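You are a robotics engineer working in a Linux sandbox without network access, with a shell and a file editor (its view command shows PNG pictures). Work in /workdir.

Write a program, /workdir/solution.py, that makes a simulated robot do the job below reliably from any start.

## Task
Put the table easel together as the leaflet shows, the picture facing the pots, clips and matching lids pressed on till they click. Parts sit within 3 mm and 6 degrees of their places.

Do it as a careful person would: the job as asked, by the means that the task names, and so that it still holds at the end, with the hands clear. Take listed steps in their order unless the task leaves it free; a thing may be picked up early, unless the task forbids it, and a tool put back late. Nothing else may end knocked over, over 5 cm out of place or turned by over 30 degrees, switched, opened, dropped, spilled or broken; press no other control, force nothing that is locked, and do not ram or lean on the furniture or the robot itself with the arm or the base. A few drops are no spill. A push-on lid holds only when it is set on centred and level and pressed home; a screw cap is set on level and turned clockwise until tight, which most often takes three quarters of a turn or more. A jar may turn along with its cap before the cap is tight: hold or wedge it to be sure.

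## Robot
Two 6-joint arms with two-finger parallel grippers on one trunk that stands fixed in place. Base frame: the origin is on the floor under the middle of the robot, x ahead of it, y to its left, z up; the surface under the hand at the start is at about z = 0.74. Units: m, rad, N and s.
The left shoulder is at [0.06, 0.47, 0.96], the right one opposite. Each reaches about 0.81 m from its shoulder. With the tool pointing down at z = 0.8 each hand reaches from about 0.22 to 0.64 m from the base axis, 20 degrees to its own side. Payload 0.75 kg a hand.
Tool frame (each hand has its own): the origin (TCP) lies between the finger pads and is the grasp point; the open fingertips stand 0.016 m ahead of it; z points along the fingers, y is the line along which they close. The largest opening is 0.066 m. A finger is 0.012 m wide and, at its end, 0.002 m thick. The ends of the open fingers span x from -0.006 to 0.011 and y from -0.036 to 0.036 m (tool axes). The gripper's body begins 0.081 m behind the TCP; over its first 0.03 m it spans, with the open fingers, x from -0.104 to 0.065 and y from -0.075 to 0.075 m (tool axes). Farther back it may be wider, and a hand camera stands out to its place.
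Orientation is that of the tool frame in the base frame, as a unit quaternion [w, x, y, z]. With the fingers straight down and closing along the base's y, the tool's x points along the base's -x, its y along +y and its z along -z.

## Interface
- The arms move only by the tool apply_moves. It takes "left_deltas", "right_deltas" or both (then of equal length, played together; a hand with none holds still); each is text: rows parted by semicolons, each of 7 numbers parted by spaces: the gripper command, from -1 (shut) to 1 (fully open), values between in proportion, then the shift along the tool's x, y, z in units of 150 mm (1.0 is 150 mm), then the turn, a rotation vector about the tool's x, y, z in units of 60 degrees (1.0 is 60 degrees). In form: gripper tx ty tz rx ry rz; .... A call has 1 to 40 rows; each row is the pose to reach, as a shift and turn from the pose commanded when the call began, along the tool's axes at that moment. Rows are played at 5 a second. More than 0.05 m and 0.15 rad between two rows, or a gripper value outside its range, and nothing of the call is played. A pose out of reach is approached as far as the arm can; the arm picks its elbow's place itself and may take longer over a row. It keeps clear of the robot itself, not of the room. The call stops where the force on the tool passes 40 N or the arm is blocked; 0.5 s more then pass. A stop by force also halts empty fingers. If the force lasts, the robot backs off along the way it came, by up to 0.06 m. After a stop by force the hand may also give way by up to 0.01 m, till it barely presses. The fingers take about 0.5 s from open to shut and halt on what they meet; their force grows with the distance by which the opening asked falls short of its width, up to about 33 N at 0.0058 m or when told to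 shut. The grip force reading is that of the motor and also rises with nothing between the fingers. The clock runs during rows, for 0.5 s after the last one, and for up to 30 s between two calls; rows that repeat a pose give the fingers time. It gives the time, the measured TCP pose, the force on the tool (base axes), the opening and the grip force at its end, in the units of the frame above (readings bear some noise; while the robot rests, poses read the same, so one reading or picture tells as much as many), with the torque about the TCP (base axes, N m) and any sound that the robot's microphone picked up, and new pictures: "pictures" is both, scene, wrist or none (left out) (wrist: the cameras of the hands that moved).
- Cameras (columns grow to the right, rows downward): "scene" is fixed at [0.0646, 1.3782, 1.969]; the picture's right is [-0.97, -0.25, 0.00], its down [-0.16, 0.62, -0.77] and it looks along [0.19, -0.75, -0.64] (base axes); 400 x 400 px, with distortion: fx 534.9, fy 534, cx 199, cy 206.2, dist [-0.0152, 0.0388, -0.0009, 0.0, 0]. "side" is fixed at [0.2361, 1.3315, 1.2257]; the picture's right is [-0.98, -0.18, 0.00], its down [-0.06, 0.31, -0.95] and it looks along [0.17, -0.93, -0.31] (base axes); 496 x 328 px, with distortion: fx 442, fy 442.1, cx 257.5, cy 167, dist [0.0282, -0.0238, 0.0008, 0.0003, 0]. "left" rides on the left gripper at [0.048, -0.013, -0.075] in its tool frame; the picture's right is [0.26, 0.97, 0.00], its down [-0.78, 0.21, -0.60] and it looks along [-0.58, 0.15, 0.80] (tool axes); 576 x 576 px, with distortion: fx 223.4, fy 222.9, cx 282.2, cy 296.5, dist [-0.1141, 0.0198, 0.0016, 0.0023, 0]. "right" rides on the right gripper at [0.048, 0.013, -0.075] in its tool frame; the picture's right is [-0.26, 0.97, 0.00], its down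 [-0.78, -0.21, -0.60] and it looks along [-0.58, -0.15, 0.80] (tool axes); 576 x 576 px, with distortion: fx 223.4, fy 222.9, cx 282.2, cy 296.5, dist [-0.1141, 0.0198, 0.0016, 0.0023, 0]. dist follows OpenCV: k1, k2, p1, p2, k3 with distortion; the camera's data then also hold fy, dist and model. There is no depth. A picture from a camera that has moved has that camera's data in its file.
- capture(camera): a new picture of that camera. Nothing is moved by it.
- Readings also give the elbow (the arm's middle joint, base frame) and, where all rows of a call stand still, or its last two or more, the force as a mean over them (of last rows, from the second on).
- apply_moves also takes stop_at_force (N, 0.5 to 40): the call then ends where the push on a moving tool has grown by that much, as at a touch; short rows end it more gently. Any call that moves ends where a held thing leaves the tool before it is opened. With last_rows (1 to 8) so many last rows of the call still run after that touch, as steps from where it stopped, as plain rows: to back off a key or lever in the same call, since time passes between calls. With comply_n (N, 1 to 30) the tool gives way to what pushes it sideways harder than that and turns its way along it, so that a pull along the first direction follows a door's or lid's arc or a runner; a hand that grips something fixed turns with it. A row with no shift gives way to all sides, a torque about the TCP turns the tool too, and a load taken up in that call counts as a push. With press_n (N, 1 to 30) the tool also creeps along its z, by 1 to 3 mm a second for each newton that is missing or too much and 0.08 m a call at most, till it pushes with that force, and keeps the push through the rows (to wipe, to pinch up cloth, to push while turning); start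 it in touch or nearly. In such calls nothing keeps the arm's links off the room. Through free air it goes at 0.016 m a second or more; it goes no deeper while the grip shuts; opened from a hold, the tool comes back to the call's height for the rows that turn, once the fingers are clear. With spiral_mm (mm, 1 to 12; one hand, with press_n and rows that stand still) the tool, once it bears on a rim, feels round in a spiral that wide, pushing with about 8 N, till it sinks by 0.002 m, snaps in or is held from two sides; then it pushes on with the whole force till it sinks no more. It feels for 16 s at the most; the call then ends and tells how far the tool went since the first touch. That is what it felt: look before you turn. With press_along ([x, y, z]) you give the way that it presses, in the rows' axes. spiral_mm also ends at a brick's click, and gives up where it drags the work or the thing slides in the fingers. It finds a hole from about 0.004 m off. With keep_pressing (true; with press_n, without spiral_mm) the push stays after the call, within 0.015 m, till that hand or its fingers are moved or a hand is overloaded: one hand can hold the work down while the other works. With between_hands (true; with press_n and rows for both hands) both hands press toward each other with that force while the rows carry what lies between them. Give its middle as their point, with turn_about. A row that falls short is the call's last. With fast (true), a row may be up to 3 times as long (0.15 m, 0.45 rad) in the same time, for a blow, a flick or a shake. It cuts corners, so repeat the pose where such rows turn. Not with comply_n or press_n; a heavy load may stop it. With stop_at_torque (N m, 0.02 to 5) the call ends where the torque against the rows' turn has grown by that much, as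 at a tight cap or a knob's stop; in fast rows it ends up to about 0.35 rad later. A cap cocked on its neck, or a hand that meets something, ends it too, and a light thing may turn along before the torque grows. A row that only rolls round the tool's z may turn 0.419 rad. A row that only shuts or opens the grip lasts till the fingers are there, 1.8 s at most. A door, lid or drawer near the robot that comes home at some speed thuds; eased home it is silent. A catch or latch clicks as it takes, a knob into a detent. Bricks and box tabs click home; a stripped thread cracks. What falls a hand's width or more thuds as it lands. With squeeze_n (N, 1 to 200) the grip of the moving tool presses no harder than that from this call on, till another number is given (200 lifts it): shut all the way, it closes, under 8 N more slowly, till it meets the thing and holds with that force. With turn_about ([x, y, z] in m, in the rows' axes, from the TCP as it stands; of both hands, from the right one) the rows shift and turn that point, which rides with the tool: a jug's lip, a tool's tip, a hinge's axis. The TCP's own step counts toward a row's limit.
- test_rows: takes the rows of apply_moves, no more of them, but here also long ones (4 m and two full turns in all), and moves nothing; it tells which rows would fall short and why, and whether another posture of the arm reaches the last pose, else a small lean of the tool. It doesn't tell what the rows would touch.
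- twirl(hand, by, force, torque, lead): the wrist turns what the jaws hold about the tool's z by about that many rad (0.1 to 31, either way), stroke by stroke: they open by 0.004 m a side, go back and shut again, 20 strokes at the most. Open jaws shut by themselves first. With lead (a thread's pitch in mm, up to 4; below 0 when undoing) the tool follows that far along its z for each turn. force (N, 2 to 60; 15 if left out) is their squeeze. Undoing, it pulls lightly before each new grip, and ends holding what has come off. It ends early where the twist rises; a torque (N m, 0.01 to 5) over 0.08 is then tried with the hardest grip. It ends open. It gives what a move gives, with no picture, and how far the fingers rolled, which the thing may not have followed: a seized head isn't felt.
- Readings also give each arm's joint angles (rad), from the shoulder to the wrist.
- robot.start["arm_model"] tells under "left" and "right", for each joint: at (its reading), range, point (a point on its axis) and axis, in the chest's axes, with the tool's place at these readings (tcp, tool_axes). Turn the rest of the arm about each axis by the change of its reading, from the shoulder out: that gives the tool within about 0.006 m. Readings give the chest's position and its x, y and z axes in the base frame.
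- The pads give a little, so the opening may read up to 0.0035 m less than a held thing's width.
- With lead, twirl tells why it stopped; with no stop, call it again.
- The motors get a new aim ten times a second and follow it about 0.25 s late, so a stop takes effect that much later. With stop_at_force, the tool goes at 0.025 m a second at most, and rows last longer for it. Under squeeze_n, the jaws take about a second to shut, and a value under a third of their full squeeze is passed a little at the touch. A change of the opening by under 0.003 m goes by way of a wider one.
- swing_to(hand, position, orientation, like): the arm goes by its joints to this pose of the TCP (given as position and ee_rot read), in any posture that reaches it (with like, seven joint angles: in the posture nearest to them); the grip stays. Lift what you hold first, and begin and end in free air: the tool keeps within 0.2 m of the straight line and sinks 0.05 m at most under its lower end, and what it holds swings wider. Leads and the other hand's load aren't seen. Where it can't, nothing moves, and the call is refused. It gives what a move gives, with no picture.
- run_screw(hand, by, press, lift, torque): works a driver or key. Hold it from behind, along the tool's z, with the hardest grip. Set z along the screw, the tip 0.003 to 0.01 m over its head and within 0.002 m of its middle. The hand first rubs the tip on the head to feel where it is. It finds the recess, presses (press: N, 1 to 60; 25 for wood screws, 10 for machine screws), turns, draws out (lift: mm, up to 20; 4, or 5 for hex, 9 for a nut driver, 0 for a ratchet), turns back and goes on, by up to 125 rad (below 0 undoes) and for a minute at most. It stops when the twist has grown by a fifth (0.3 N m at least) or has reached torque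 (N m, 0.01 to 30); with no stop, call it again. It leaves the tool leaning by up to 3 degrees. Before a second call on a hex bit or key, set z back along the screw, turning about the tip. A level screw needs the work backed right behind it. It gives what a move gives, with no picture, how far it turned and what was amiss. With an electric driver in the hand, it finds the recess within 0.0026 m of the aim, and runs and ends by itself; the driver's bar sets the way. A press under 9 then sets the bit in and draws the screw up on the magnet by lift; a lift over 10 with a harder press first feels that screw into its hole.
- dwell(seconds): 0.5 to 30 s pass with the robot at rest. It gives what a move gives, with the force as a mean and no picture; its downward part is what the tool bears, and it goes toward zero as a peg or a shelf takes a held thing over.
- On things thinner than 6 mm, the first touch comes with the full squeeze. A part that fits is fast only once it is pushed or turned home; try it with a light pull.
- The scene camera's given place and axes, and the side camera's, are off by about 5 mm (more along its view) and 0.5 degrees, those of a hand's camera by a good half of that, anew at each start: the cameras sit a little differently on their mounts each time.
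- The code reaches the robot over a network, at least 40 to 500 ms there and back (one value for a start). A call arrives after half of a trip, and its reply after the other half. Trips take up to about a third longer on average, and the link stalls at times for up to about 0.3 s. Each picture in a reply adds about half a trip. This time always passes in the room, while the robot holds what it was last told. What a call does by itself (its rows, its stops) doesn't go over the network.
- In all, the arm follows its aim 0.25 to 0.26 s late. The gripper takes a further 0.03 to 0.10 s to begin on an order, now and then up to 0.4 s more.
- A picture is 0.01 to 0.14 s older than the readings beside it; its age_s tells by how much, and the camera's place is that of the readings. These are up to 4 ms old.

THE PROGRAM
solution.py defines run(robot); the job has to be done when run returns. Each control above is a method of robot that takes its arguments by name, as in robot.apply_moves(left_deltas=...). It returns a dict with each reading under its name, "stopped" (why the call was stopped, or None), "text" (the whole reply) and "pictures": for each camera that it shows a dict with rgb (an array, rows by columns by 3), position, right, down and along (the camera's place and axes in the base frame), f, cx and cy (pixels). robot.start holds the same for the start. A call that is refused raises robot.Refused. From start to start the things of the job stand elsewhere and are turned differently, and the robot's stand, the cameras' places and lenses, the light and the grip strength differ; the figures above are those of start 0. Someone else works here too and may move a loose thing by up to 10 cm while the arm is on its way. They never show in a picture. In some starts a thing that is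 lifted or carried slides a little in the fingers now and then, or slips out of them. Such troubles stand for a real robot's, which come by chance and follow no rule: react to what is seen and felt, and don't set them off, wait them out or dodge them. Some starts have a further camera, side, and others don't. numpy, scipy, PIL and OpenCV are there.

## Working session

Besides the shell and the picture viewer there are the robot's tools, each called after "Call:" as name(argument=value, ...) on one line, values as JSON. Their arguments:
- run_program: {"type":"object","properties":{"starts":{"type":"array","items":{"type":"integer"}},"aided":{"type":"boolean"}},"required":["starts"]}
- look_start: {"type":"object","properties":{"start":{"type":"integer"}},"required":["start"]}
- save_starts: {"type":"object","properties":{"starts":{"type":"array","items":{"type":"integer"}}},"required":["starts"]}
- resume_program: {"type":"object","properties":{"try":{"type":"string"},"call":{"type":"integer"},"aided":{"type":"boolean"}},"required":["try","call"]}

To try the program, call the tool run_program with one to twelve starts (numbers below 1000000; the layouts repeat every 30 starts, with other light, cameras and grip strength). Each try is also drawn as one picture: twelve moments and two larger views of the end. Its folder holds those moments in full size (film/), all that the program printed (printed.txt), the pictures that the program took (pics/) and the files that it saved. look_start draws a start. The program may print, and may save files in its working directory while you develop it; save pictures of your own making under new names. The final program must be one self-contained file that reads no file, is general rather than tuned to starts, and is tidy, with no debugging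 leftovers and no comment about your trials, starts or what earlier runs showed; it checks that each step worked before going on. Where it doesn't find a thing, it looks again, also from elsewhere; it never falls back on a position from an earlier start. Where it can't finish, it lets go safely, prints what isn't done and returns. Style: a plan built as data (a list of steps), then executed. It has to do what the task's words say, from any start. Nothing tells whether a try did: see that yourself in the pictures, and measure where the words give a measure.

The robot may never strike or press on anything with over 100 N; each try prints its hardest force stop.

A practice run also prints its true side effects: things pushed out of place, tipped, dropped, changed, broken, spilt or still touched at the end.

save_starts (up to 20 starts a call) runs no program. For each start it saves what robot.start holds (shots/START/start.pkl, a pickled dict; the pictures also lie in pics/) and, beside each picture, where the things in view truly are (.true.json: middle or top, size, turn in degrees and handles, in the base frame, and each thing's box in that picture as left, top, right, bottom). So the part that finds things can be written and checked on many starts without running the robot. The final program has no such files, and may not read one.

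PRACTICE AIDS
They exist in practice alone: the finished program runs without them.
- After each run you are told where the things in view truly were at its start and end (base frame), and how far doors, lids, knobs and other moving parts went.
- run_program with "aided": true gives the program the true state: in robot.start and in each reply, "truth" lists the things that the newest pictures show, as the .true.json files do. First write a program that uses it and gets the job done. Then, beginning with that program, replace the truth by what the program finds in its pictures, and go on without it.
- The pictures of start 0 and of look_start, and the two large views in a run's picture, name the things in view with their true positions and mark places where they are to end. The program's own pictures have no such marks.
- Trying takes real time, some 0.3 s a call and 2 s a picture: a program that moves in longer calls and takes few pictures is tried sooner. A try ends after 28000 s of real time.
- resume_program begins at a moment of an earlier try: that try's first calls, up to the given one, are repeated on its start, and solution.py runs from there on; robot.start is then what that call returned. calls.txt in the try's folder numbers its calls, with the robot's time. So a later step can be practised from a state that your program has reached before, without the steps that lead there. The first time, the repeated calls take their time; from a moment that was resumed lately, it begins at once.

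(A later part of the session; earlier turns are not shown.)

View /workdir/runs/067_start121/film.png

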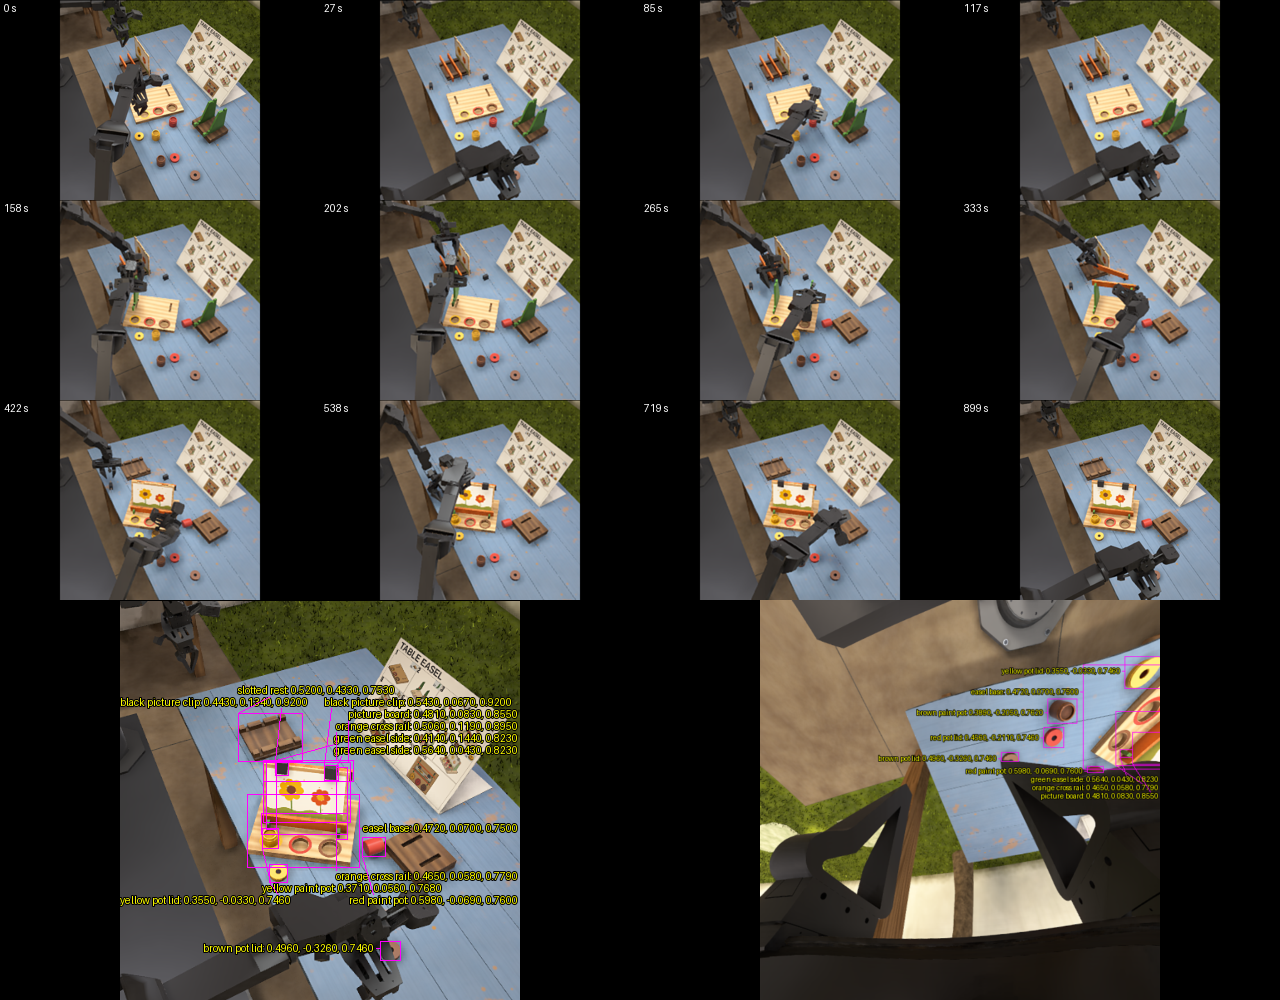

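View /workdir/runs/067_start122/film.png

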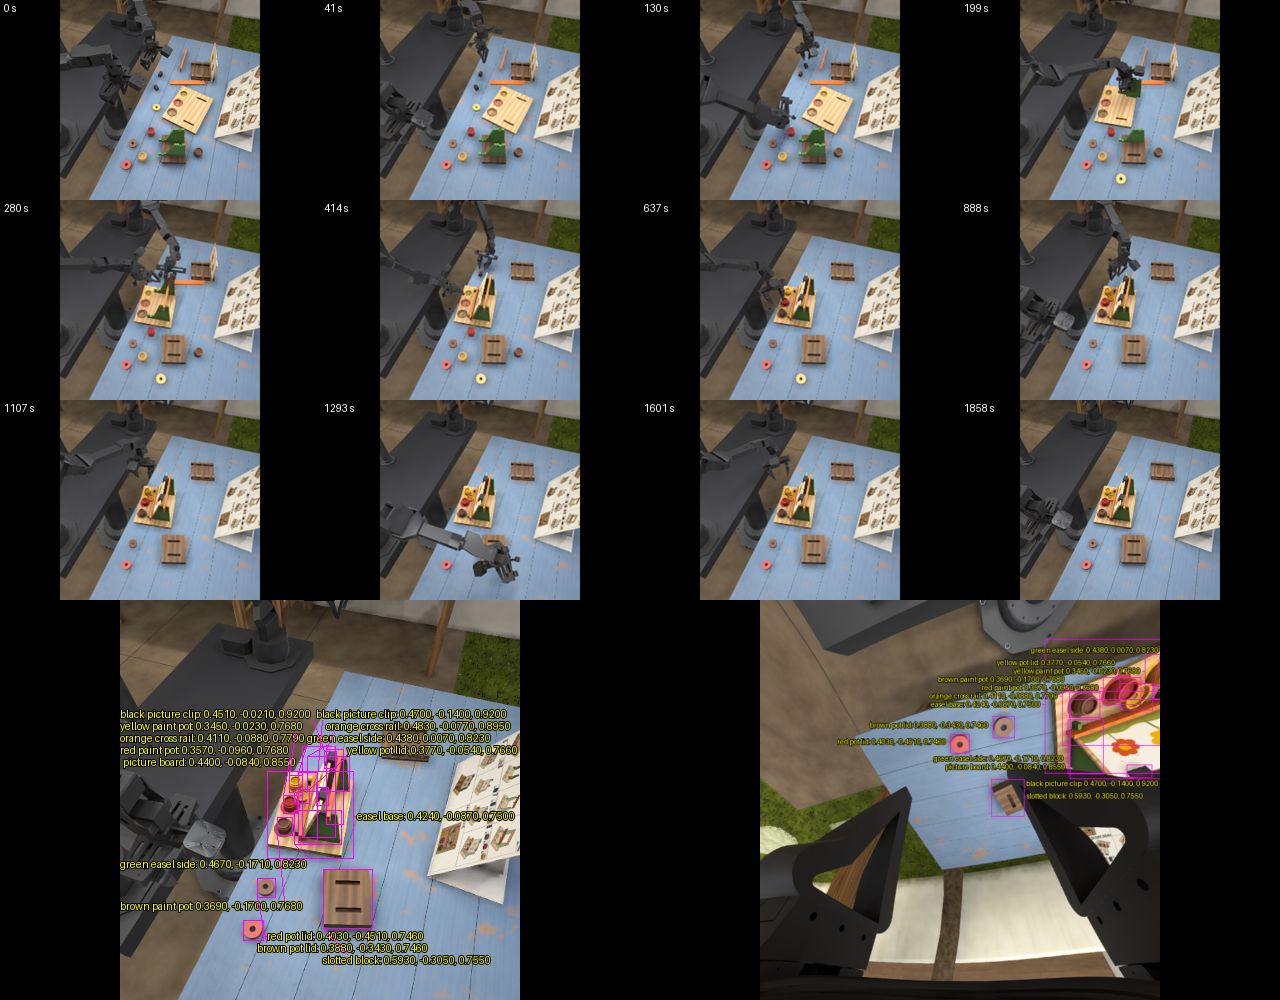

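```bash
cd /workdir && grep -n -E "^class |^def |^    def " sol_066.py | sed -n 95,260p
```

```text
885:    def tumbles(self, kind, count=1200):
911:    def candidates(self, kind, fallen):
918:    def find(self, kind, riders=(), fallen=False, refuted=()):
942:    def seated(self, kind, T):
954:def ways_round(kind, T):
971:class Arm(Chain):
974:    def __init__(self, robot, name):
986:    def given_camera(picture):
989:    def note(self, reply):
995:    def bent(self, q, calibration):
998:    def stand(self, calibration):
1001:    def true(self, q, calibration=None):
1005:    def camera(self, q, calibration=None):
1010:    def T(self):
1013:    def solve(self, T):
1019:    def ease(self, T):
1026:    def balls(self, q, width=None):
1034:    def swing(self, q):
1042:    def settle(self):
1047:    def play(self, commands, **options):
1061:    def follow(self, path, tendency=0, lead=0):
1072:    def between(self, start, end, step=0.04):
1078:    def line(self, T, step=0.02):
1084:    def close_in(self, T, step=0.008):
1090:    def press(self, poses, way, forces):
1100:    def fingers(self, opening, **options):
1104:    def look(self, other):
1111:    def place(self, view):
1125:    def find_blue(self, views):
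1131:    def find_camera(self, views):
1148:def aimed(place, heading, lean, roll):
1153:class Route:
1157:    def __init__(self, room, arm, goal):
1161:    def free(self, q):
1177:    def advance(self, starts, targets):
1183:    def grow(self, tree, targets):
1190:    def targets(self, tree, count=60):
1202:    def shorten(self, way):
1210:    def find(self):
1226:class Room:
1229:    def __init__(self, robot):
1236:    def all(self, *kinds):
1239:    def on_table(self, points):
1242:    def exposure(self, arm, q):
1248:    def solids(self, *without):
1251:    def space(self, arm, q, solids, width=None):
1264:    def route(self, arm, goal):
1267:    def travel(self, arm, goal, nodes=None, short=0):
1282:    def back_off(self, arm):
1294:    def viewpoints(self, arm, points, ranges, without=(), liking=lambda directions: 0):
1320:    def visit(self, arm, choices):
1329:    def holds(self, arm, kind, T, rise, solids, grips=slice(None), askew=False, sways=()):
1358:class Scene(Room):
1361:    def look(self, arm):
1364:    def blockers(self, *without):
1367:    def overview(self, arm, number):
1371:    def park(self, arm):
1375:    def sweep(self):
1386:    def peer(self, place, size=0.04, toward=Z * 1.5, earlier=()):
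1399:    def glance(self, places, size=0.04):
1406:    def survey(self):
1426:    def calibrate(self, views):
1451:    def read_rings(self, views):
1457:    def confirm(self, thing, views, sd):
1466:    def gone(self, thing, views):
1471:    def take_stock(self, views, lost=()):
1492:    def search(self, lost):
1507:    def ground(self, views):
1516:    def hiding_places(self, views, lost, count=5):
1532:class Step:
1548:    def __post_init__(self):
1553:    def home(self):
1558:    def error(self):
1562:    def within(self, distance, angle):
1568:    def undo(self):
1574:    def righted(self, height):
1578:    def sways(self):
1582:    def give(self):
1587:def at(x, y, z, lean=0):
1591:def leaflet_steps(wells):
1607:def way_out(thing):
1612:def way_in(step, T):
1622:class Sites:
1625:    def __init__(self, scene, steps):
1641:    def gap(self, thing):
1647:    def spare_reach(self, arm, tools):
1652:    def ways(self):
1668:    def built(self, base, count):
1674:    def best(self):
1711:    def around(self, count, *without):
1717:    def cut_off(self, thing, base):
1726:    def awkwardness(self, base, takes):
1745:class Lost(Trouble):
1748:    def __init__(self, thing, how):
1753:class Hands(Scene):
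1756:    def approach(self, arm, T, short=0):
1768:    def grasp(self, arm, thing, number, variant=0):
1796:    def check_grip(self, arm):
1803:    def inspect(self, arm):
1816:    def lift(self, arm, by):
1820:    def carry(self, arm, T):
1827:    def set_down(self, arm, T):
1838:    def hand_over(self, arm, T, number, variant):
1847:    def release(self, arm, carrier=None):
1851:    def open_hand(self, arm):
1857:    def compare(self, views, bearers=(), sd=spread(3, 1)):
1880:    def reconcile(self, views, seen, things, sd):
1917:class Insertion:
1920:    def __init__(self, job, arm, step, entry):
1926:    def target(self):
1929:    def tool(self, height, slide=0, tilt=0):
1935:    def miss(self):
1939:    def height(self):
1942:    def look(self):
1952:    def watch(self):
1961:    def press(self, poses, forces):
1964:    def enter(self):
1979:    def seat(self):
1995:    def snapped(self):
2002:    def leave(self):
2013:    def run(self):
2034:class Station:
2042:class Relay:
2047:    def __init__(self, hands, kind, whim=0):
2054:    def station(self, solids, T, rise, aloft=False, **needs):
2065:    def start(self, thing):
2073:    def on_table(self, thing, count, shun=()):
2082:    def in_air(self, thing, count):
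2088:    def clash(self, station, first, second):
2095:    def chain(self, start, goals, stations):
2113:    def plan(self, things, goals):
2131:class Stuck(Trouble):
2134:    def __init__(self, thing):
2140:class Leg:
2153:def between_poses(poses, count):
2162:class Job(Hands):
2165:    def __init__(self, robot):
2170:    def troubles(self):
2174:    def slide_base(self, way):
2196:    def place_base(self, steps):
2208:    def put_aside(self, thing, shun):
2220:    def carry_out(self, leg):
2230:    def fit(self, step):
2247:    def verify(self, step):
2266:    def do(self, step):
2276:    def push_back(self, step):
2298:    def centre(self, step):
2318:    def face(self, step, steps):
2334:    def look_over(self, steps):
2352:    def recover(self, trouble, steps):
2369:    def make_room(self, thing, steps):
2380:    def attempt(self, task, subject, steps):
2395:    def work(self, steps):
2400:    def prepare(self):
2409:    def let_go(self):
2422:def run(robot):
```

```bash
cd /workdir && sed -n 2026,2431p sol_066.py
```

```text
# ---------------------------------------------------------------- choosing arm and grip

OUTLINE = np.array([(3, 0, 5, 10), (2, 0, -20, 24), (0, 0, -52, 36), (0, -48, -92, 32), (0, 48, -92, 32), (0, 0, -110, 42), (0, 0, -160, 42),
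                    (50, 0, -93, 28), (-82, 0, -113, 32)]) * MM  # a few balls round the gripper


@dataclass(eq=False)
class Station:
    """A pose at which a thing is taken or left, with what each hold costs there and under which variant."""
    T: np.ndarray
    costs: np.ndarray
    variants: np.ndarray
    aloft: bool = False


class Relay:
    """Finds the cheapest chain of holds that brings a thing to a goal. A hold is an arm with one of the kind's grips.

    From one hold to the next, the thing is set on the table or handed over in the air."""

    def __init__(self, hands, kind, whim=0):
        self.hands, self.kind = hands, kind
        self.holds = list(itertools.product(hands.arms, range(len(kind.grips))))
        pinches = apply(kind.grips, PINCH[None])[:, 0] - kind.shape.middle
        effort = 12 * norm(pinches[:, :2], axis=1) + 6 * pinches[:, 2] + 0.6 * kind.grips[:, 2, 2]
        self.efforts = 1 + np.tile(effort - effort.min(), 2) + whim * RANDOM.random(len(self.holds))

    def station(self, solids, T, rise, aloft=False, **needs):
        merits = np.hstack([self.hands.holds(arm, self.kind, T, rise, solids, **needs) for arm in self.hands.arms])
        in_slot = self.kind is RAIL and T[2, 3] > TABLE + 0.008  # where tilting it would lever at the slot
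        tilts = np.arccos(self.kind.variants[:len(merits), 2, 2].clip(-1, 1)) * (5 if in_slot else 1)
        costs = np.where(merits > 0, 1.5 * np.exp(-merits.clip(0) / 0.004) + 2 * np.exp(-merits.clip(0) / 0.0008), np.inf) + 5 * tilts[:, None]
        if self.kind.round:  # it is carried upright, so forearm and wrist should have little to roll
            q = np.hstack([arm.solve((T @ self.kind.symmetries)[:, None] @ self.kind.grips) for arm in self.hands.arms])
            now = [arm.q * (arm.load is not None and arm.grip == grip) for arm, grip in self.holds]
            costs += (q - now) ** 2 @ [0, 0, 0, 0.2, 0, 0.1]
        return Station(T, costs.min(0), costs.argmin(0), aloft)

    def start(self, thing):
        if thing.carrier is None:
            station = self.station(self.hands.solids(thing), thing.T, way_out(thing), askew=True)
            station.costs[[arm.load is not None for arm, _ in self.holds]] = np.inf
            return station
        held = np.array([hold == (thing.carrier, thing.carrier.grip) for hold in self.holds])
        return Station(thing.T, np.where(held, 0, np.inf), held * 0)

    def on_table(self, thing, count, shun=()):
        """Stations at free places, drawn by chance."""
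        poses = pose(RANDOM.uniform((0.22, -0.55, TABLE), (0.64, 0.55, TABLE), (1500, 3)), np.outer(RANDOM.uniform(0, 2 * np.pi, 1500), Z))
        points, solids = apply(poses, self.kind.skin), [*self.hands.solids(thing), *shun]
        room = clearance(points, 0, solids[1:], 0.045)
        merits = room - 0.06 * apart(poses, thing.T)[0] + 0.03 * RANDOM.random(len(poses))
        usable = np.flatnonzero((room > 0.015) & self.hands.on_table(points).all(1))
        return [self.station(solids, poses[k], way_out(thing)) for k in usable[np.argsort(-merits[usable])[:count]]]

    def in_air(self, thing, count):
        poses = pose(RANDOM.uniform((0.3, -0.1, 0.95), (0.5, 0.1, 1.15), (count, 3)), Rotation.random(count, RANDOM).as_rotvec())
        poses = poses @ pose(-self.kind.shape.middle)
        solids, free = self.hands.solids(thing), all(arm.load in (None, thing) for arm in self.hands.arms)
        return [self.station(solids, T, Z * 0, aloft=True) for T in poses[free & (clearance(apply(poses, self.kind.skin), 0, solids) > 0.03)]]

    def clash(self, station, first, second):
        """Which of these holds cannot be had at once: those of one arm, and those whose hands would meet."""
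        kind, count = self.kind, len(self.kind.grips)
        centres = [apply(kind.variants[station.variants[holds]] @ kind.grips[holds % count], OUTLINE[:, :3]) for holds in (first, second)]
        gaps = norm(centres[0][:, None, :, None] - centres[1][:, None], axis=-1) - OUTLINE[:, 3] - OUTLINE[:, 3:]
        return (gaps.min((2, 3)) < 0.025) | (first[:, None] // count == second // count)

    def chain(self, start, goals, stations):
        """The cost of the best chain, its first hold, and the station to which that leads with the hold that follows."""
        costs = np.array([goal.costs for goal in goals]) + self.efforts
        costs, sequels = costs.min(0), [(goals[k], None) for k in costs.argmin(0)]
        for _ in range(3):
            remaining = costs.copy()
            for station in stations:
                first, second = np.flatnonzero(station.costs < np.inf), np.flatnonzero(station.costs + remaining < np.inf)
                if len(second):
                    onward = np.tile((station.costs + remaining)[second], (len(first), 1))
                    if station.aloft:
                        onward = np.where(self.clash(station, first, second), np.inf, onward + 1)
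                    for hold, cost, then in zip(first, (station.costs + self.efforts)[first] + onward.min(1), second[onward.argmin(1)]):
                        if cost < costs[hold]:
                            costs[hold], sequels[hold] = cost, (station, then)
        hold = (start.costs + costs).argmin()
        return (start.costs + costs)[hold], hold, *sequels[hold]

    def plan(self, things, goals):
        """The first leg of the best way for one of the things to one of the goals."""
        starts, stations = [self.start(thing) for thing in things], [[] for _ in things]
        for patience in (3.5, 5, 6.5, 8, 10, np.inf):
            chains = [self.chain(start, goals, own) for start, own in zip(starts, stations)]
            best = np.argmin([cost - 3 * (start.T[2, 2] < 0.5) for start, (cost, *_) in zip(starts, chains)])
            cost, hold, station, then = chains[best]
            if cost < patience:
                T = station.T @ self.kind.symmetries[station.variants[hold]]
                taker = (self.holds[then][1], abs(station.variants[then] - station.variants[hold])) if station.aloft else None
                return Leg(things[best], *self.holds[hold], starts[best].variants[hold], T, then is None, taker)
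            for thing, start, own in zip(things, starts, stations):
                if start.costs.min() < np.inf and min(goal.costs.min() for goal in goals) < np.inf:
                    own += self.on_table(thing, 12) if self.kind not in (SIDE, PICTURE) else []
                    own += self.in_air(thing, 20) if self.kind in (SIDE, PICTURE, RAIL) and patience > 4 else []
        raise Stuck(things[RANDOM.integers(len(things))])


class Stuck(Trouble):
    """As things stand, there is no way to move a thing."""

    def __init__(self, thing):
        super().__init__(f'no hand can bring the {thing.kind.name} there')
        self.thing = thing


@dataclass
class Leg:
    """One carry: the thing, the hold and variant by which it is taken, and the pose to which it is brought."""
    thing: Thing
    arm: Arm
    grip: int
    variant: int
    T: np.ndarray
    last: bool
    taker: tuple  # the grip and variant by which the other hand takes the thing over, if it does


# ---------------------------------------------------------------- the job

def between_poses(poses, count):
    """A smooth way along some poses."""
    track = np.c_[poses[:, :2, 3], np.unwrap(yaw_of(poses))]
    fine = np.array([np.interp(np.linspace(0, len(poses) - 1, count), np.arange(len(poses)), column) for column in track.T]).T
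    mirrored = np.vstack([2 * fine[0] - fine[:0:-1], fine, 2 * fine[-1] - fine[-2::-1]])
    x, y, yaw = gaussian_filter1d(mirrored, 0.7 * count / len(poses), axis=0)[count - 1:2 * count - 1].T
    return pose(np.c_[x, y, np.full(count, TABLE)], np.outer(yaw, Z))


class Job(Hands):
    """Carries the plan out."""

    def __init__(self, robot):
        super().__init__(robot)
        self.stubborn, self.setbacks = set(), 0

    @property
    def troubles(self):
        """All that can go wrong; a ValueError comes of a fit or a search that has nothing to work on."""
        return Trouble, self.robot.Refused, ValueError

    def slide_base(self, way):
        """Pinches the base and slides it as far along a way as one grip allows."""
        riders = [thing for thing in self.things if thing.carrier is self.base]
        way, options = between_poses(way, 2 * len(way) - 1), []
        solids = [self.solids(self.base, *riders) + [solid for thing in riders for solid in thing.boxes(T @ thing.relative)] for T in way]
        for arm in [arm for arm in self.arms if not arm.load]:
            worst = np.minimum.accumulate([self.holds(arm, BASE, T, Z * 0, around)[0] for T, around in zip(way, solids)])
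            counts = (worst > 0.002).sum(0)
            worth = counts * np.where(BASE.fitting, 1, 0.4) + np.where(worst > 0.002, worst, 1).min(0) * 100 - 3 * BASE.grips[:, 2, 2]
            number = np.where(counts > 1, worth, -9).argmax()
            options.append((worth[number] * (counts[number] > 1), arm.side, arm, number, counts[number]))
        _, _, arm, number, count = max(options)
        if count < 2:
            raise Trouble('no hand can slide the base')
        self.park(arm.partner)
        self.grasp(arm, self.base, number)
        arm.follow(arm.solve(way[1:count] @ inv(self.base.relative)))
        self.release(arm)
        self.base.T = level(self.base.T)
        if self.compare([self.look(arm)], sd=spread(8, 5))[self.base] < 0.6:
            raise Lost(self.base, 'is not where it was slid to')

    def place_base(self, steps):
        """Slides the base to where the arms can do the steps, first clearing its way."""
        for _ in range(10):
            sites = Sites(self, steps)
            way, obstacles = sites.best()
            for thing in obstacles:
                self.put_aside(thing, [solid for T in way for solid in self.base.boxes(T)] + sites.built(way[-1], len(steps)))
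            if not set(obstacles) & self.stubborn:
                if len(way) == 1:
                    return
                self.slide_base(way)

    def put_aside(self, thing, shun):
        """Sets a thing down elsewhere, clear of some solids; if that can't be done, it counts as stubborn."""
        relay = Relay(self, thing.kind)
        try:
            for _ in range(3):
                leg = relay.plan([thing], relay.on_table(thing, 30, shun) or [relay.start(thing)])
                self.carry_out(leg)
                if leg.last:
                    return self.set_down(leg.arm, leg.T)
        except Stuck:
            self.stubborn.add(thing)

    def carry_out(self, leg):
        """Takes the thing and, unless this is the last leg, brings it to its station."""
        if not leg.arm.load:
            self.grasp(leg.arm, leg.thing, leg.grip, leg.variant)
            self.lift(leg.arm, way_out(leg.thing))
        if leg.taker:
            self.hand_over(leg.arm, leg.T, *leg.taker)
        elif not leg.last:
            self.set_down(leg.arm, leg.T)

    def fit(self, step):
        """Brings a part to its place, over as many legs as it takes."""
        for _ in range(5):
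            relay, T = Relay(self, step.kind, 0.5 * self.setbacks), self.base.T @ step.give() @ step.entry
            loose = [thing for thing in self.all(step.kind) if thing.carrier is None]
            over_base = [thing for thing in loose if distances(np.r_[thing.middle[:2], TABLE], self.base.boxes()[0]) < 0.001]
            things = [arm.load for arm in self.arms if arm.load] or over_base or loose
            if not things:
                raise Lost(Thing(step.kind, T), 'is nowhere to be seen')
            goal = relay.station(self.solids(*things), T, way_in(step, T), sways=step.sways())
            goal.costs += np.where(np.tile(step.kind.fitting, 2), [3 * step.failed_holds.count(hold) for hold in relay.holds], np.inf)
            leg = relay.plan(things, [goal])
            self.carry_out(leg)
            if leg.last:
                return Insertion(self, leg.arm, step, step.entry @ inv(T) @ leg.T).run()
        raise Trouble(f'the {step.name} does not get to its place')

    def verify(self, step):
        """Measures how a step's part has come to lie, if need be from elsewhere, and notes whether that is its place."""
        part, parts = step.part, [other.part for other in [*step.on, step]]
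        for attempt in range(3):
            if attempt:
                self.peer(part.middle, part.kind.shape.radius / 2)
            views, fits = [self.look(arm) for arm in self.arms], []
            for part.relative in (step.home(), part.relative):
                fits.append((self.compare(views, parts)[part], len(fits), part.relative))
                if fits[-1][0] > 0.85:
                    break
            quality, _, part.relative = max(fits)
            part.T = print_turned(views, part.T, self.blockers(part), 0.05) if part.kind is PICTURE else part.T
            step.done = quality > 0.55 and (step.within(5, 10) if step.clicks else step.within(2.7, 5.8))
            if step.done:
                return
        if quality < 0.55:
            raise Lost(step.undo(), 'is not in its place')

    def do(self, step):
        """Fits a part. If it is off its place it is fitted anew, but a small error is not chased for ever."""
        if step.part is None:
            self.fit(step)
        self.verify(step)
        if not step.done and not (step.refits > 1 and step.within(5, 10)):
            step.refits += 1
            step.undo()
            raise Trouble(f'the {step.name} is not quite in its place')

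    def push_back(self, step):
        """With shut fingers, pushes the foot of the picture back until it lies against the sides, if a hand can get at it."""
        spot = self.base.T @ step.place @ at(0, -3, 32)
        turns = np.array(list(itertools.product(range(-50, 51, 25), range(100, 141, 10), range(0, 360, 30)))) * DEG
        tools = spot @ spin(Z, turns[:, 0]) @ spin(X, -turns[:, 1]) @ spin(Z, turns[:, 2]) @ pose(-PINCH - Z * 0.0065)
        way, options = spot[:3, 1], []
        for arm in self.arms:
            ease, q = arm.ease(np.array([shifted(tools, -way * 0.02), tools]))
            space = np.minimum(self.space(arm, q[0], self.solids(), 0), self.space(arm, q[1], self.solids(step.part), 0))
            merits = np.minimum(np.minimum(ease.min(0), 0.02), space) + 0.005 * tools[:, :3, 2] @ way
            options.append((merits.max(), arm.side, arm, tools[merits.argmax()]))
        merit, _, arm, tool = max(options)
        if merit < 0.008:
            return
        arm.opening, tool = 0, inv(self.base.T) @ tool
        self.approach(arm, shifted(self.base.T @ tool, -way * 0.02))
        if self.compare([self.look(arm)], [side.part for side in step.on])[self.base] < 0.6:
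            raise Lost(self.base, 'cannot be made out')
        arm.press(shifted(self.base.T @ tool, np.outer(np.arange(-16, 3, 2) * MM, way)), way, np.linspace(-4, 2, 10).clip(0))
        arm.line(shifted(self.base.T @ tool, -way * 0.025))
        arm.opening, step.part.relative = OPEN, shifted(step.place, X * step.error()[0])

    def centre(self, step):
        """Pinches the picture and slides it sideways to its place. False if no hand can get at it."""
        merits = np.array([self.holds(arm, PICTURE, step.part.T, Z * 0, self.solids(step.part))[0] for arm in self.arms])
        side, number = np.unravel_index((merits - 0.02 * abs(PICTURE.grips[:, 0, 3]) - (merits <= 0)).argmax(), merits.shape)
        if merits[side, number] <= 0:
            return False
        arm, centred = self.arms[side], shifted(step.part.relative, -X * step.error()[0])
        try:
            self.grasp(arm, step.part, number)
            insertion = Insertion(self, arm, step, centred)
            insertion.look()
            insertion.leave()
        except Lost as lost:
            raise Trouble(lost) from lost  # it has not been lifted, so there is no need to search for it
        finally:
            if arm.load:
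                self.release(arm, self.base)
            step.part.carrier, step.part.relative = self.base, step.place
        return True

    def face(self, step, steps):
        """Measures from the front how the picture lies, and takes the clips to have moved with it."""
        part = step.part
        for _ in range(3):
            arm = self.peer(part.middle, 0.1, -5 * part.T[:3, 1])
            if arm:
                views, bearers = [self.look(arm)], [side.part for side in step.on]
                self.compare(views, bearers)
                part.T = match(views, [(PICTURE, part.T)], spread([8, 1, 0.5], 0.5), self.blockers(part), part.T) @ part.T
                for clip in [other for other in steps if step in other.on]:
                    clip.part.relative = clip.give() @ clip.home()
                quality = self.compare(views, [*bearers, part])[part]
                if quality > 0.7:
                    return step.error()
        raise Trouble(f'the {step.name} cannot be made out')

    def look_over(self, steps):
        """Sets the picture right if later steps have shifted it, and sees that every part is still in its place."""
        picture = next(step for step in steps if step.kind is PICTURE)
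        for attempt in range(4):
            sideways, back, _, tilt = self.face(picture, steps)[:4]
            foot = (back + 0.115 * tilt) / 2  # it rests on the sides 0.115 m up, so both tell where its foot is
            moved = abs(sideways) > 2 * MM and self.centre(picture)
            if attempt and not moved and foot > -2 * MM:
                break
            self.push_back(picture)
        unseen = [step for step in steps if step.kind not in POTS.values()]
        for _ in range(4):
            if unseen and self.peer(np.mean([step.part.middle for step in unseen], 0), 0.1):
                quality = self.compare([self.look(arm) for arm in self.arms], [step.part for step in unseen])
                unseen = [step for step in unseen if quality[step.part] < 0.5 or not step.within(3, 6)]
        for step in unseen:
            step.done = False

    def recover(self, trouble, steps):
        """Gets the hands clear after something went wrong, and finds out again where things are if need be."""
        try:
            for arm in self.arms:
                self.check_grip(arm)
        except Lost as lost:
            print(lost)
            trouble = lost
        for arm in self.arms:
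            self.back_off(arm)
        if isinstance(trouble, Lost):
            self.search(trouble.thing)
        elif isinstance(trouble, Stuck):
            self.make_room(trouble.thing, steps)
        elif self.setbacks % 3 == 1:
            self.take_stock(self.sweep())

    def make_room(self, thing, steps):
        """By turns: takes a closer look at a thing that no hand can move, moves the easel, and clears its neighbour away."""
        neighbours = [other for other in self.all(RAIL, CLIP, *POTS.values(), *LIDS.values()) if other.carrier is None and other is not thing]
        gaps = [clearance(apply(thing.T, thing.kind.skin)[None], 0, other.boxes(), 0.08)[0] for other in neighbours]
        if self.setbacks % 3 == 0 and thing.carrier is None:
            self.search(thing)
        elif self.setbacks % 3 == 2 and thing.carrier is None and min(gaps, default=1) < 0.08:
            self.put_aside(neighbours[np.argmin(gaps)], [(pose(thing.middle), Z * 0.01, thing.kind.shape.radius + 0.08)])
        else:
            self.place_base(steps)

    def attempt(self, task, subject, steps):
        """Does a task, again and again until it has worked. False if it never does."""
        for self.setbacks in range(9):
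            try:
                task(subject)
                return True
            except self.troubles as trouble:
                print(trouble)
                try:
                    self.recover(trouble, steps)
                except self.troubles as more:
                    print(more)
                self.unknown = []
        return False

    def work(self, steps):
        """Places the base, does the steps in their order and looks the easel over; it stops at a task that can't be done."""
        tasks = [(self.place_base, steps), *[(self.do, step) for step in steps], (self.look_over, steps)]
        return all(self.attempt(task, subject, steps) for task, subject in tasks)

    def prepare(self):
        """Finds everything and returns the plan, or None."""
        for _ in range(3):
            try:
                self.survey()
                return leaflet_steps(self.wells)
            except self.troubles as trouble:
                print(trouble)

    def let_go(self):
        """Sets down whatever is still held and takes the hands away."""
        for arm in self.arms * 2:
            try:
                if arm.load:
                    relay = Relay(self, arm.load.kind)
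                    leg = relay.plan([arm.load], relay.on_table(arm.load, 40))
                    self.set_down(arm, leg.T)
                self.park(arm)
            except self.troubles as trouble:
                print(trouble)


def run(robot):
    job = Job(robot)
    steps = job.prepare()
    if steps is None:
        print('Nothing is done: the parts could not be made out.')
        return
    finished = job.work(steps)
    job.let_go()
    left = [step.name for step in steps if not step.done] + ['the last check'] * (not finished)
    print('Not done: ' + ', '.join(left) if left else 'The easel is put together.')
```

```bash
cd /workdir && sed -n 800,970p sol_066.py; sed -n 1325,1357p sol_066.py; sed -n 1455,1531p sol_066.py
```

```text
    levels = np.log(cv2.remap(view.rgb, pixels.astype(np.float32), None, cv2.INTER_LINEAR).mean(2) + 10)
    contrast = np.minimum(abs(levels[1:] - levels[0]).min(0) / 0.12, 2)
    return (seen * facing * (contrast - 1)).sum() * 0.17 / norm(eye - T[:3, 3])


def slot_turned(views, T, blockers, doubt=0):
    """A clip's outline is the same whichever narrow face its slot opens to: T, turned to where the pictures show the slot."""
    poses = T @ pose(CLIP.shape.middle) @ spin(Y, np.arange(4) * np.pi / 2) @ pose(-CLIP.shape.middle)
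    scores = [sum(slot_shown(view, turned, blockers) for view in views) + turned[2, 2] for turned in poses]
    return poses[np.argmax(np.add(scores, [doubt, 0, 0, 0]))]


class Evidence:
    """Maps of an area of the table, at several heights, of how well the pictures agree on a colour."""

    def __init__(self, views, known=(), area=np.ones(GRID.shape[:2], bool)):
        self.views, self.known, self.area, self.samples = views, list(known), area, {}

    def masks(self, pale):
        """The things that are left out of the maps: all that are known, but not the rest if the picture may lie on it."""
        return [thing for thing in self.known if not (pale and thing.kind is REST)]

    def sample(self, view, level, pale):
        """Cells that a view shows at a height with the table behind them (for pale things, the bare table), and their colours."""
        if (view, level, pale) not in self.samples:
            cells, eye = np.flatnonzero(self.area), view.T[:3, 3]
            points = GRID.reshape(-1, 3)[cells] + Z * level
            landing = eye + (points - eye) * (eye[2] - TABLE) / max(eye[2] - TABLE - level, 0.01)
            keep = np.flatnonzero(self.area[cells_under(landing)] & view.shows(view.project(points)))
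            for thing in self.masks(pale):
                if pale or thing.kind.shape.high[2] > 0.1:
                    local = apply(inv(thing.T), np.vstack([eye, (landing if pale else points)[keep]]))
                    keep = keep[~thing.kind.shape.hides(local[0], local[1:])]
            self.samples[view, level, pale] = cells[keep].astype(np.int32), view.colours(points[keep])[0]
        return self.samples[view, level, pale]

    def of(self, colour, level):
        total, weight = np.zeros(self.area.size), np.full(self.area.size, 0.2)
        for view in self.views:
            cells, rgb = self.sample(view, level, colour == 'pale')
            rays = view.T[:3, 3] - GRID.reshape(-1, 3)[cells] - Z * level
            worth = abs(rays[:, 2]) / (0.2 + norm(rays, axis=1)) ** 2
            total[cells] += worth * view.likeness(colour, rgb)
            weight[cells] += worth
        agreed = (total / weight).reshape(self.area.shape).astype(np.float32)
        for solid in [solid for thing in self.masks(colour == 'pale') for solid in thing.boxes()]:
            agreed[distances(GRID + Z * level, solid) < 4 * MM] = 0
        return agreed

    def table(self):
        """The cells that belong to the table."""
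        blue = cv2.morphologyEx((self.of('blue', 0) > 0.5).astype(np.uint8), cv2.MORPH_OPEN, np.ones((5, 5)))
        _, labels, sizes, _ = cv2.connectedComponentsWithStats(blue)
        cells = np.argwhere(blue * (sizes[labels, cv2.CC_STAT_AREA] > 1500))
        if not len(cells):
            raise Trouble('the table is not in view')
        corners = cv2.boxPoints(cv2.minAreaRect(cells[:, ::-1].astype(np.int32)))
        return cv2.erode(cv2.fillConvexPoly(np.zeros_like(blue), np.rint(corners).astype(np.int32), 1), np.ones((5, 5))) > 0

    def guesses(self, kind):
        """The poses at which a thing's colour fills its outline and stops there, each after its score, best first."""
        reach = np.arange(-int(kind.shape.radius / CELL) - 5, int(kind.shape.radius / CELL) + 6) * CELL
        patch = np.stack(np.meshgrid(reach, reach, [TABLE], indexing='ij'), -1)[:, :, 0]
        found = []
        for lying, stance in enumerate(kind.stances):
            height = 0.02 if kind is LEAFLET else apply(stance, kind.skin)[:, 2].max() - TABLE
            levels = {LEVELS[abs(LEVELS - share * height).argmin()] for share in (0.35, 0.75)}
            maps = {level: self.of(kind.colour, level) for level in levels}
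            turns = 1 if lying else len(kind.symmetries)
            poses = spin(Z, np.arange(0, 360 / turns, 15 if turns > 2 else 10) * DEG) @ stance
            poses = shifted(poses, -apply(poses, kind.shape.middle)[:, 0] * [1, 1, 0])
            scores = np.zeros((len(poses), *GRID.shape[:2]), np.float32)
            for (score, T), level in itertools.product(zip(scores, poses), levels):
                gap = np.min([distances(patch + Z * min(level, height), solid) for solid in Thing(kind, T).boxes()], 0)
                inside, around = gap < 2.5 * MM, (gap > 10 * MM) & (gap < 24 * MM)
                score += cv2.filter2D(maps[level], -1, inside / inside.sum() - 0.8 * around / around.sum()) / len(levels)
            best = scores.max(0)
            for i, j in np.argwhere((best == cv2.dilate(best, np.ones((7, 7)))) & (best > 0.12)):
                T = shifted(poses[scores[:, i, j].argmax()], GRID[i, j] * [1, 1, 0])
                found.append((best[i, j] - 0.06 * bool(lying), T))
        if kind is PICTURE:
            rests = [thing.T for thing in self.known if thing.kind is REST] or [T for _, T in self.guesses(REST)[:1]]
            found += [(0.7, T @ spin(Z, turn * np.pi / 2) @ pose((0, 0.052, 0.004))) for T in rests for turn in range(4)]
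        return sorted(found, key=lambda guess: -guess[0])

    def tumbles(self, kind, count=1200):
        """Like `guesses`, for a thing that may lean on others in any way: poses drawn by chance are varied, and the best are kept."""
        shape, origin, cell = kind.shape, GRID[0, 0] + Z * 0.004, np.array([CELL, CELL, 2 * CELL])
        volume = np.dstack([self.of(kind.colour, level) for level in np.arange(0.004, 0.04 + 1.3 * shape.radius, cell[2])])
        edges = np.argsort(np.where(shape.convex, shape.ranks / shape.lengths, np.inf))[:90]
        probes = shape.points[edges] - shape.middle + np.multiply.outer([-0.003, 0.008], (shape.normals + shape.others)[edges])

        def score(poses):
            points = apply(poses[:, None], probes)
            filled = map_coordinates(volume, np.moveaxis((points - origin) / cell, -1, 0), order=1, mode='nearest').mean(2)
            return filled @ [1, -0.7] - 20 * (TABLE - points[:, 0, :, 2].min(1)).clip(0)

        odds = volume.ravel().astype(float) ** 6 + 1e-12
        cells = np.transpose(np.unravel_index(RANDOM.choice(len(odds), count, p=odds / odds.sum()), volume.shape))
        poses, scores = pose(origin + cells * cell, Rotation.random(count, RANDOM).as_rotvec()), np.full(count, -np.inf)
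        for size in np.geomspace(1, 0.08, 60):
            varied = nudge(poses, RANDOM.normal(size=(len(poses), 6)) * spread(0.2 * shape.radius / MM, 20) * size)
            both = np.array([scores, score(varied)])
            keep = np.argsort(-both.max(0))[:int(0.95 * len(poses))]
            poses, scores = np.array([poses, varied])[both.argmax(0)[keep], keep], both.max(0)[keep]
        found = []
        for value, T in zip(scores, poses @ pose(-shape.middle)):
            if all(np.dot(apart(T, other), [100, 3]) > 1.5 for _, other in found):
                found.append((value, T))
        return found

    def candidates(self, kind, fallen):
        """Groups of poses that are worth fitting: how likely each group is, and its poses with how unsure they are."""
        for score, T in self.guesses(kind)[:9]:
            yield score, [self.seated(kind, way) for way in ways_round(kind, T)]
        for score, T in self.tumbles(kind)[:9] if fallen else ():
            yield score - 1, [(T, spread(6, min(0.5 / kind.shape.radius, 12)))]

    def find(self, kind, riders=(), fallen=False, refuted=()):
        """A thing of this kind that is not known yet, or None. Riders are things that stand on it.

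        It takes a better fit to believe in a place where the thing has been missed more than once."""
        results = []
        for score, poses in self.candidates(kind, fallen):
            for T, sd in poses:
                blockers = blockers_of(self.known) + [(rider.kind.shape, T @ rider.relative) for rider in riders]
                views = clearest(self.views, kind, T, blockers)
                if views:
                    T, quality, count = locate(views, kind, T, sd, blockers)
                    T = slot_turned(views, T, blockers) if kind is CLIP else T
                    T = print_turned(views, T, blockers) if kind is PICTURE and quality > 0.5 else T
                    T, quality, count = locate(views, kind, T, sd / 2, blockers) if 0.4 < quality < 0.8 else (T, quality, count)
                    if quality > 0.48 and not any(collide(Thing(kind, T), thing) for thing in self.known):
                        likely = 0.3 * score + (0.15 * print_shown(views, T) if kind is PICTURE else 0) - 0.08 * (T[2, 2] < -0.7)
                        misses = sum(other.kind is kind and norm(other.middle - Thing(kind, T).middle) < 0.03 for other in refuted)
                        results.append((quality - 3 / count + likely - 0.2 * (misses > 1), len(results), T))
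            if results and max(results)[0] > 0.95:
                break
        if results and max(results)[0] > 0.68:
            self.known.append(Thing(kind, max(results)[2]))
            return self.known[-1]

    def seated(self, kind, T):
        """A guess lifted onto what may bear it, and how unsure it is."""
        if kind in (LEAFLET, BASE):
            return T, spread([15, 15, 2], [0.5, 0.5, 5])
        middle = apply(T, kind.shape.middle)[0]
        floors = [apply(thing.T, thing.kind.skin)[:, 2].max() for thing in self.known if thing.kind in (BASE, BLOCK, REST)
                  and distances(np.r_[middle[:2], TABLE + 0.005], thing.boxes()[0]) < 0]
        if kind in (SIDE, PICTURE, RAIL) and (abs(T[2, 2]) > 0.5 or not floors):
            return shifted(T, Z * 0.01), spread([*(8 + 14 * abs(T[:2, 0]) * (kind is not SIDE)), 8], [4, 4, 6])
        return (shifted(T, Z * (max(floors) - TABLE)), spread(7, [5, 5, 10])) if floors else (T, spread([6, 6, 1.5], [0.7, 0.7, 10]))


def ways_round(kind, T):
    """The poses of a thing that fill the same outline as T."""
    about_middle = lambda turn: T @ pose(kind.shape.middle) @ turn @ pose(-kind.shape.middle)
    if kind is RAIL and abs(T[2, 2]) > 0.7:
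        return [T, about_middle(spin(X, np.pi))]
    if kind.round and abs(T[2, 2]) > 0.7:
        return [T, about_middle(spin(X, np.pi))] if kind in LIDS.values() else [T]
    return [T, about_middle(spin(T[2, :3], np.pi / (2 if kind in (CLIP, BLOCK, REST) else 1)))]


# ---------------------------------------------------------------- an arm

STIFFNESS = np.array([200, 265, 227, 140, 100, 30])  # of the joints (N m per rad)
CALIBRATION_SPREAD = np.r_[np.array([1, 0.7, 0.7, 2.5, 2.5, 2.5]) * DEG, 1e-6, 0.02, 0.02, 0.03, 0.03, 1e-6,
                           spread([6, 6, 3], 0.2), spread(0.5, 0.3)]


                self.travel(arm, q, nodes)
                return True
        return False

    def holds(self, arm, kind, T, rise, solids, grips=slice(None), askew=False, sways=()):
        """How much room and reach (m; none if negative) each grip leaves for a thing at T, under each of its variants.

        The hand comes or goes open along its fingers, and shut along `rise`. It also needs room to sway the thing."""
        count = len(kind.variants if askew else kind.symmetries)
        tools, *swayed = [(T @ kind.variants[:count] @ sway)[:, None] @ kind.grips[grips] for sway in (np.eye(4), *sways)]
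        ease, q = arm.ease(np.array([tools, tools @ pose(-Z * BACK / 2), tools @ pose(-Z * BACK), shifted(tools, rise), *swayed]))
        merits = np.minimum(ease[:4].min(0) / 2, 0.012)
        merits[len(kind.symmetries):, kind.widths[grips] > 0.01] = -1
        own = [] if kind is BASE else Thing(kind, T).boxes()
        for k in range(len(q)):
            usable = np.nonzero(merits > 0)
            if len(usable[0]):
                centres, radii = arm.balls(q[k][usable], kind.widths[grips][usable[1]] + kind.gapes[usable[0]])
                space = np.minimum(clearance(centres, radii, solids, 0.015), 3 * clearance(centres, radii, own[:9 * (k < 3)], 0.005))
                merits[usable] = np.minimum(merits[usable], space - MM)
        return merits


# ---------------------------------------------------------------- knowing where things are

SWEEP = [((0.55, -0.42, 1.04), 10, 20, 0), ((0.52, -0.22, 1.0), 100, 25, -30), ((0.5, -0.16, 1.06), 10, 25, 0),
         ((0.42, -0.05, 1.0), 45, 25, 75), ((0.33, -0.08, 1.06), 10, 5, 0), ((0.3, -0.06, 0.99), 10, 38, -70),
         ((0.36, -0.24, 0.99), 60, 40, 10), ((0.33, -0.45, 1.06), 0, 5, 0)]
UNSEEN = [box(200, 1100, -800, 800, 0, 915), box(690, 1100, -500, 500, 0, 1005)]
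INVENTORY = [[LEAFLET, SIDE, SIDE], [BLOCK, PICTURE], [RAIL, RAIL, REST, *POTS.values(), *LIDS.values(), CLIP, CLIP]]
FIXTURES = (LEAFLET, BLOCK, REST)


        self.wells = dict(zip(max(itertools.permutations(PAINTS), key=agreement), WELLS))

    def confirm(self, thing, views, sd):
        """Whether the pictures show a thing about where it is thought to be; if so, its pose is brought up to date."""
        blockers = self.blockers(thing)
        views = clearest(views, thing.kind, thing.T, blockers)
        T, quality, _ = locate(views, thing.kind, thing.T, sd, blockers) if views else (thing.T, 0, 0)
        if quality > 0.55:
            thing.T = slot_turned(views, T, blockers, 2.5) if thing.kind is CLIP and thing.carrier is None else T
        return quality > 0.55

    def gone(self, thing, views):
        """Whether the pictures show a thing's place well, but not the thing."""
        views = [view for view in views if len(view.outline(thing.kind.shape, thing.T, self.blockers(thing))[0]) > 40]
        return bool(views) and not self.confirm(thing, views, spread(4, 2))

    def take_stock(self, views, lost=()):
        """Checks the loose things against the pictures and searches for those that are missing, if need be from elsewhere."""
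        lost = [*lost, *[thing for thing in self.things if thing.carrier is None and thing is not self.base and self.gone(thing, views)]]
        self.things = [thing for thing in self.things if thing not in lost]
        for attempt in range(4):
            if attempt:
                views = views[-16:] + self.glance(self.hiding_places(views, lost))
            missing = []
            for kinds in INVENTORY:
                evidence = Evidence(views, self.things, self.table)
                for number, kind in enumerate(kinds):
                    if len(self.all(kind)) <= kinds[:number].count(kind):
                        found = evidence.find(kind, fallen=bool(lost) and kind not in FIXTURES, refuted=self.refuted * (attempt < 3))
                        (self.things if found else missing).append(found or kind)
            if not set(missing) - set(FIXTURES if attempt else ()):
                break
            self.unknown = UNSEEN if set(missing) & {LEAFLET, SIDE, PICTURE} else self.unknown
        self.things += [thing for thing in lost if thing.kind in FIXTURES and thing.kind in missing]
        self.unknown = []
        self.ground(views)

    def search(self, lost):
        """Looks for a thing, beginning round where it was last seen, and keeping clear of where it may be."""
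        riders = [thing for thing in self.things if thing.carrier is lost]
        place, radius = lost.middle * [1, 1, 0] + Z * TABLE, lost.kind.shape.radius
        height = 0.2 if riders else 0.02 + lost.kind.shape.high[2]
        self.unknown = [(pose(place), Z * height, radius + 0.1)]
        views = self.glance([place] * 3, radius)
        if lost is not self.base:
            self.refuted.append(lost)
            return self.take_stock(views, [lost])
        found = Evidence(views, [thing for thing in self.things if thing not in [lost, *riders]], self.table).find(BASE, riders)
        lost.T = level(found.T) if found else lost.T
        self.unknown = []
        self.take_stock(views)

    def ground(self, views):
        """Fits once more, as standing on the table, the boards that nothing else bears."""
        for thing in self.all(SIDE, RAIL, PICTURE):
            T, middle = thing.T, np.r_[thing.middle[:2], TABLE + 0.005]
            if thing.carrier is None and min(distances(middle, bearer.boxes()[0]) for bearer in self.all(BASE, BLOCK, REST)) > 0.02:
                thing.T = shifted(T, Z * (TABLE - apply(T, thing.kind.skin)[:, 2].min()))
                if not self.confirm(thing, views, spread([7, 7, 0.5], 1)):
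                    thing.T = T

    def hiding_places(self, views, lost, count=5):
        """Where things were lost, and where the pictures show the least of the bare table."""
        gaps = cv2.blur((1 - Evidence(views, self.things, self.table).of('blue', 0)) * self.table, (9, 9))
        for thing in self.things:
            gaps[distances(GRID + Z * 0.005, thing.boxes()[0]) < 0.012] = 0
        gaps *= np.min([norm(GRID - arm.shoulder, axis=2) for arm in self.arms], 0) < 0.76
        places = [thing.middle * [1, 1, 0] + Z * TABLE for thing in lost[:2]]
        while len(places) < count:
            places.append(GRID.reshape(-1, 3)[(gaps * RANDOM.uniform(0.5, 1, gaps.shape)).argmax()])
            gaps[norm(GRID - places[-1], axis=2) < 0.08] = 0
        return sorted(places, key=lambda place: place[1])


# ---------------------------------------------------------------- the leaflet's steps

@dataclass(eq=False)
```

```bash
cd /workdir && awk 'NR>=470 && NR<=545' runs/067_start120/calls.txt | cut -c1-150; ls runs/067_start122/pics | tail -150 | grep png | tr '\n' ' '
```

```text
470 694.3 s capture
471 697.2 s apply_moves
472 697.2 s capture
473 700.2 s apply_moves
474 700.3 s capture
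475 704.9 s swing_to
476 706.3 s apply_moves
477 706.4 s capture
478 707.5 s apply_moves
479 708.6 s apply_moves
480 710.0 s apply_moves
481 711.3 s apply_moves
482 712.7 s apply_moves
483 712.7 s capture
484 718.3 s apply_moves
485 722.1 s apply_moves
486 722.2 s capture
487 723.5 s apply_moves
488 723.5 s capture
489 724.8 s apply_moves
490 726.1 s apply_moves
491 727.3 s apply_moves
492 728.8 s apply_moves
493 728.9 s capture
494 730.0 s apply_moves
495 735.8 s apply_moves
496 735.9 s capture
497 736.0 s capture
498 737.7 s apply_moves
499 738.5 s apply_moves
500 739.3 s apply_moves
501 742.4 s apply_moves
502 743.4 s apply_moves
503 744.1 s apply_moves
504 745.4 s apply_moves
505 746.8 s apply_moves
506 746.9 s capture
507 747.0 s capture
508 750.4 s apply_moves
509 750.5 s capture
510 751.7 s apply_moves
511 751.8 s capture
512 753.1 s apply_moves
513 754.4 s apply_moves
514 755.6 s apply_moves
515 758.2 s apply_moves
516 758.3 s capture
517 760.1 s apply_moves
518 762.8 s apply_moves
519 762.9 s capture
520 763.0 s capture
521 764.5 s apply_moves
522 765.3 s apply_moves
523 766.1 s apply_moves
524 769.3 s apply_moves
525 770.2 s apply_moves
526 771.0 s apply_moves
527 772.3 s apply_moves
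528 773.9 s apply_moves
529 773.9 s capture
530 774.0 s capture
531 778.3 s apply_moves
532 782.6 s apply_moves
533 782.7 s capture
534 786.0 s apply_moves
535 786.1 s capture
536 788.9 s apply_moves
537 790.0 s apply_moves
538 793.1 s apply_moves
539 793.1 s capture
540 799.4 s apply_moves
541 799.4 s capture
542 799.5 s capture
543 805.3 s apply_moves
655_right.png 657_right.png 660_left.png 664_right.png 667_left.png 670_right.png 673_right.png 675_right.png 677_right.png 679_right.png 682_left.png 685_right.png 687_right.png 689_right.png 691_right.png 694_left.png 697_right.png 701_left.png 703_left.png 705_left.png 707_left.png 710_left.png 713_right.png 715_right.png 717_right.png 719_right.png 721_right.png 723_right.png 725_right.png 727_right.png 731_left.png 733_left.png 735_left.png 737_left.png 740_right.png 742_right.png 744_right.png 746_right.png 749_left.png 753_right.png 756_left.png 760_right.png 763_left.png 765_left.png 767_left.png 769_left.png 771_left.png 774_right.png 776_right.png 778_right.png 780_right.png 783_left.png 786_right.png 789_right.png 793_right.png 796_left.png 798_left.png 802_right.png 804_right.png 806_right.png 808_right.png 810_right.png 813_left.png 815_left.png 817_left.png 821_right.png 823_right.png 825_right.png 828_left.png 830_left.png 833_right.png 835_right.png 837_right.png 839_right.png 842_left.png 
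```

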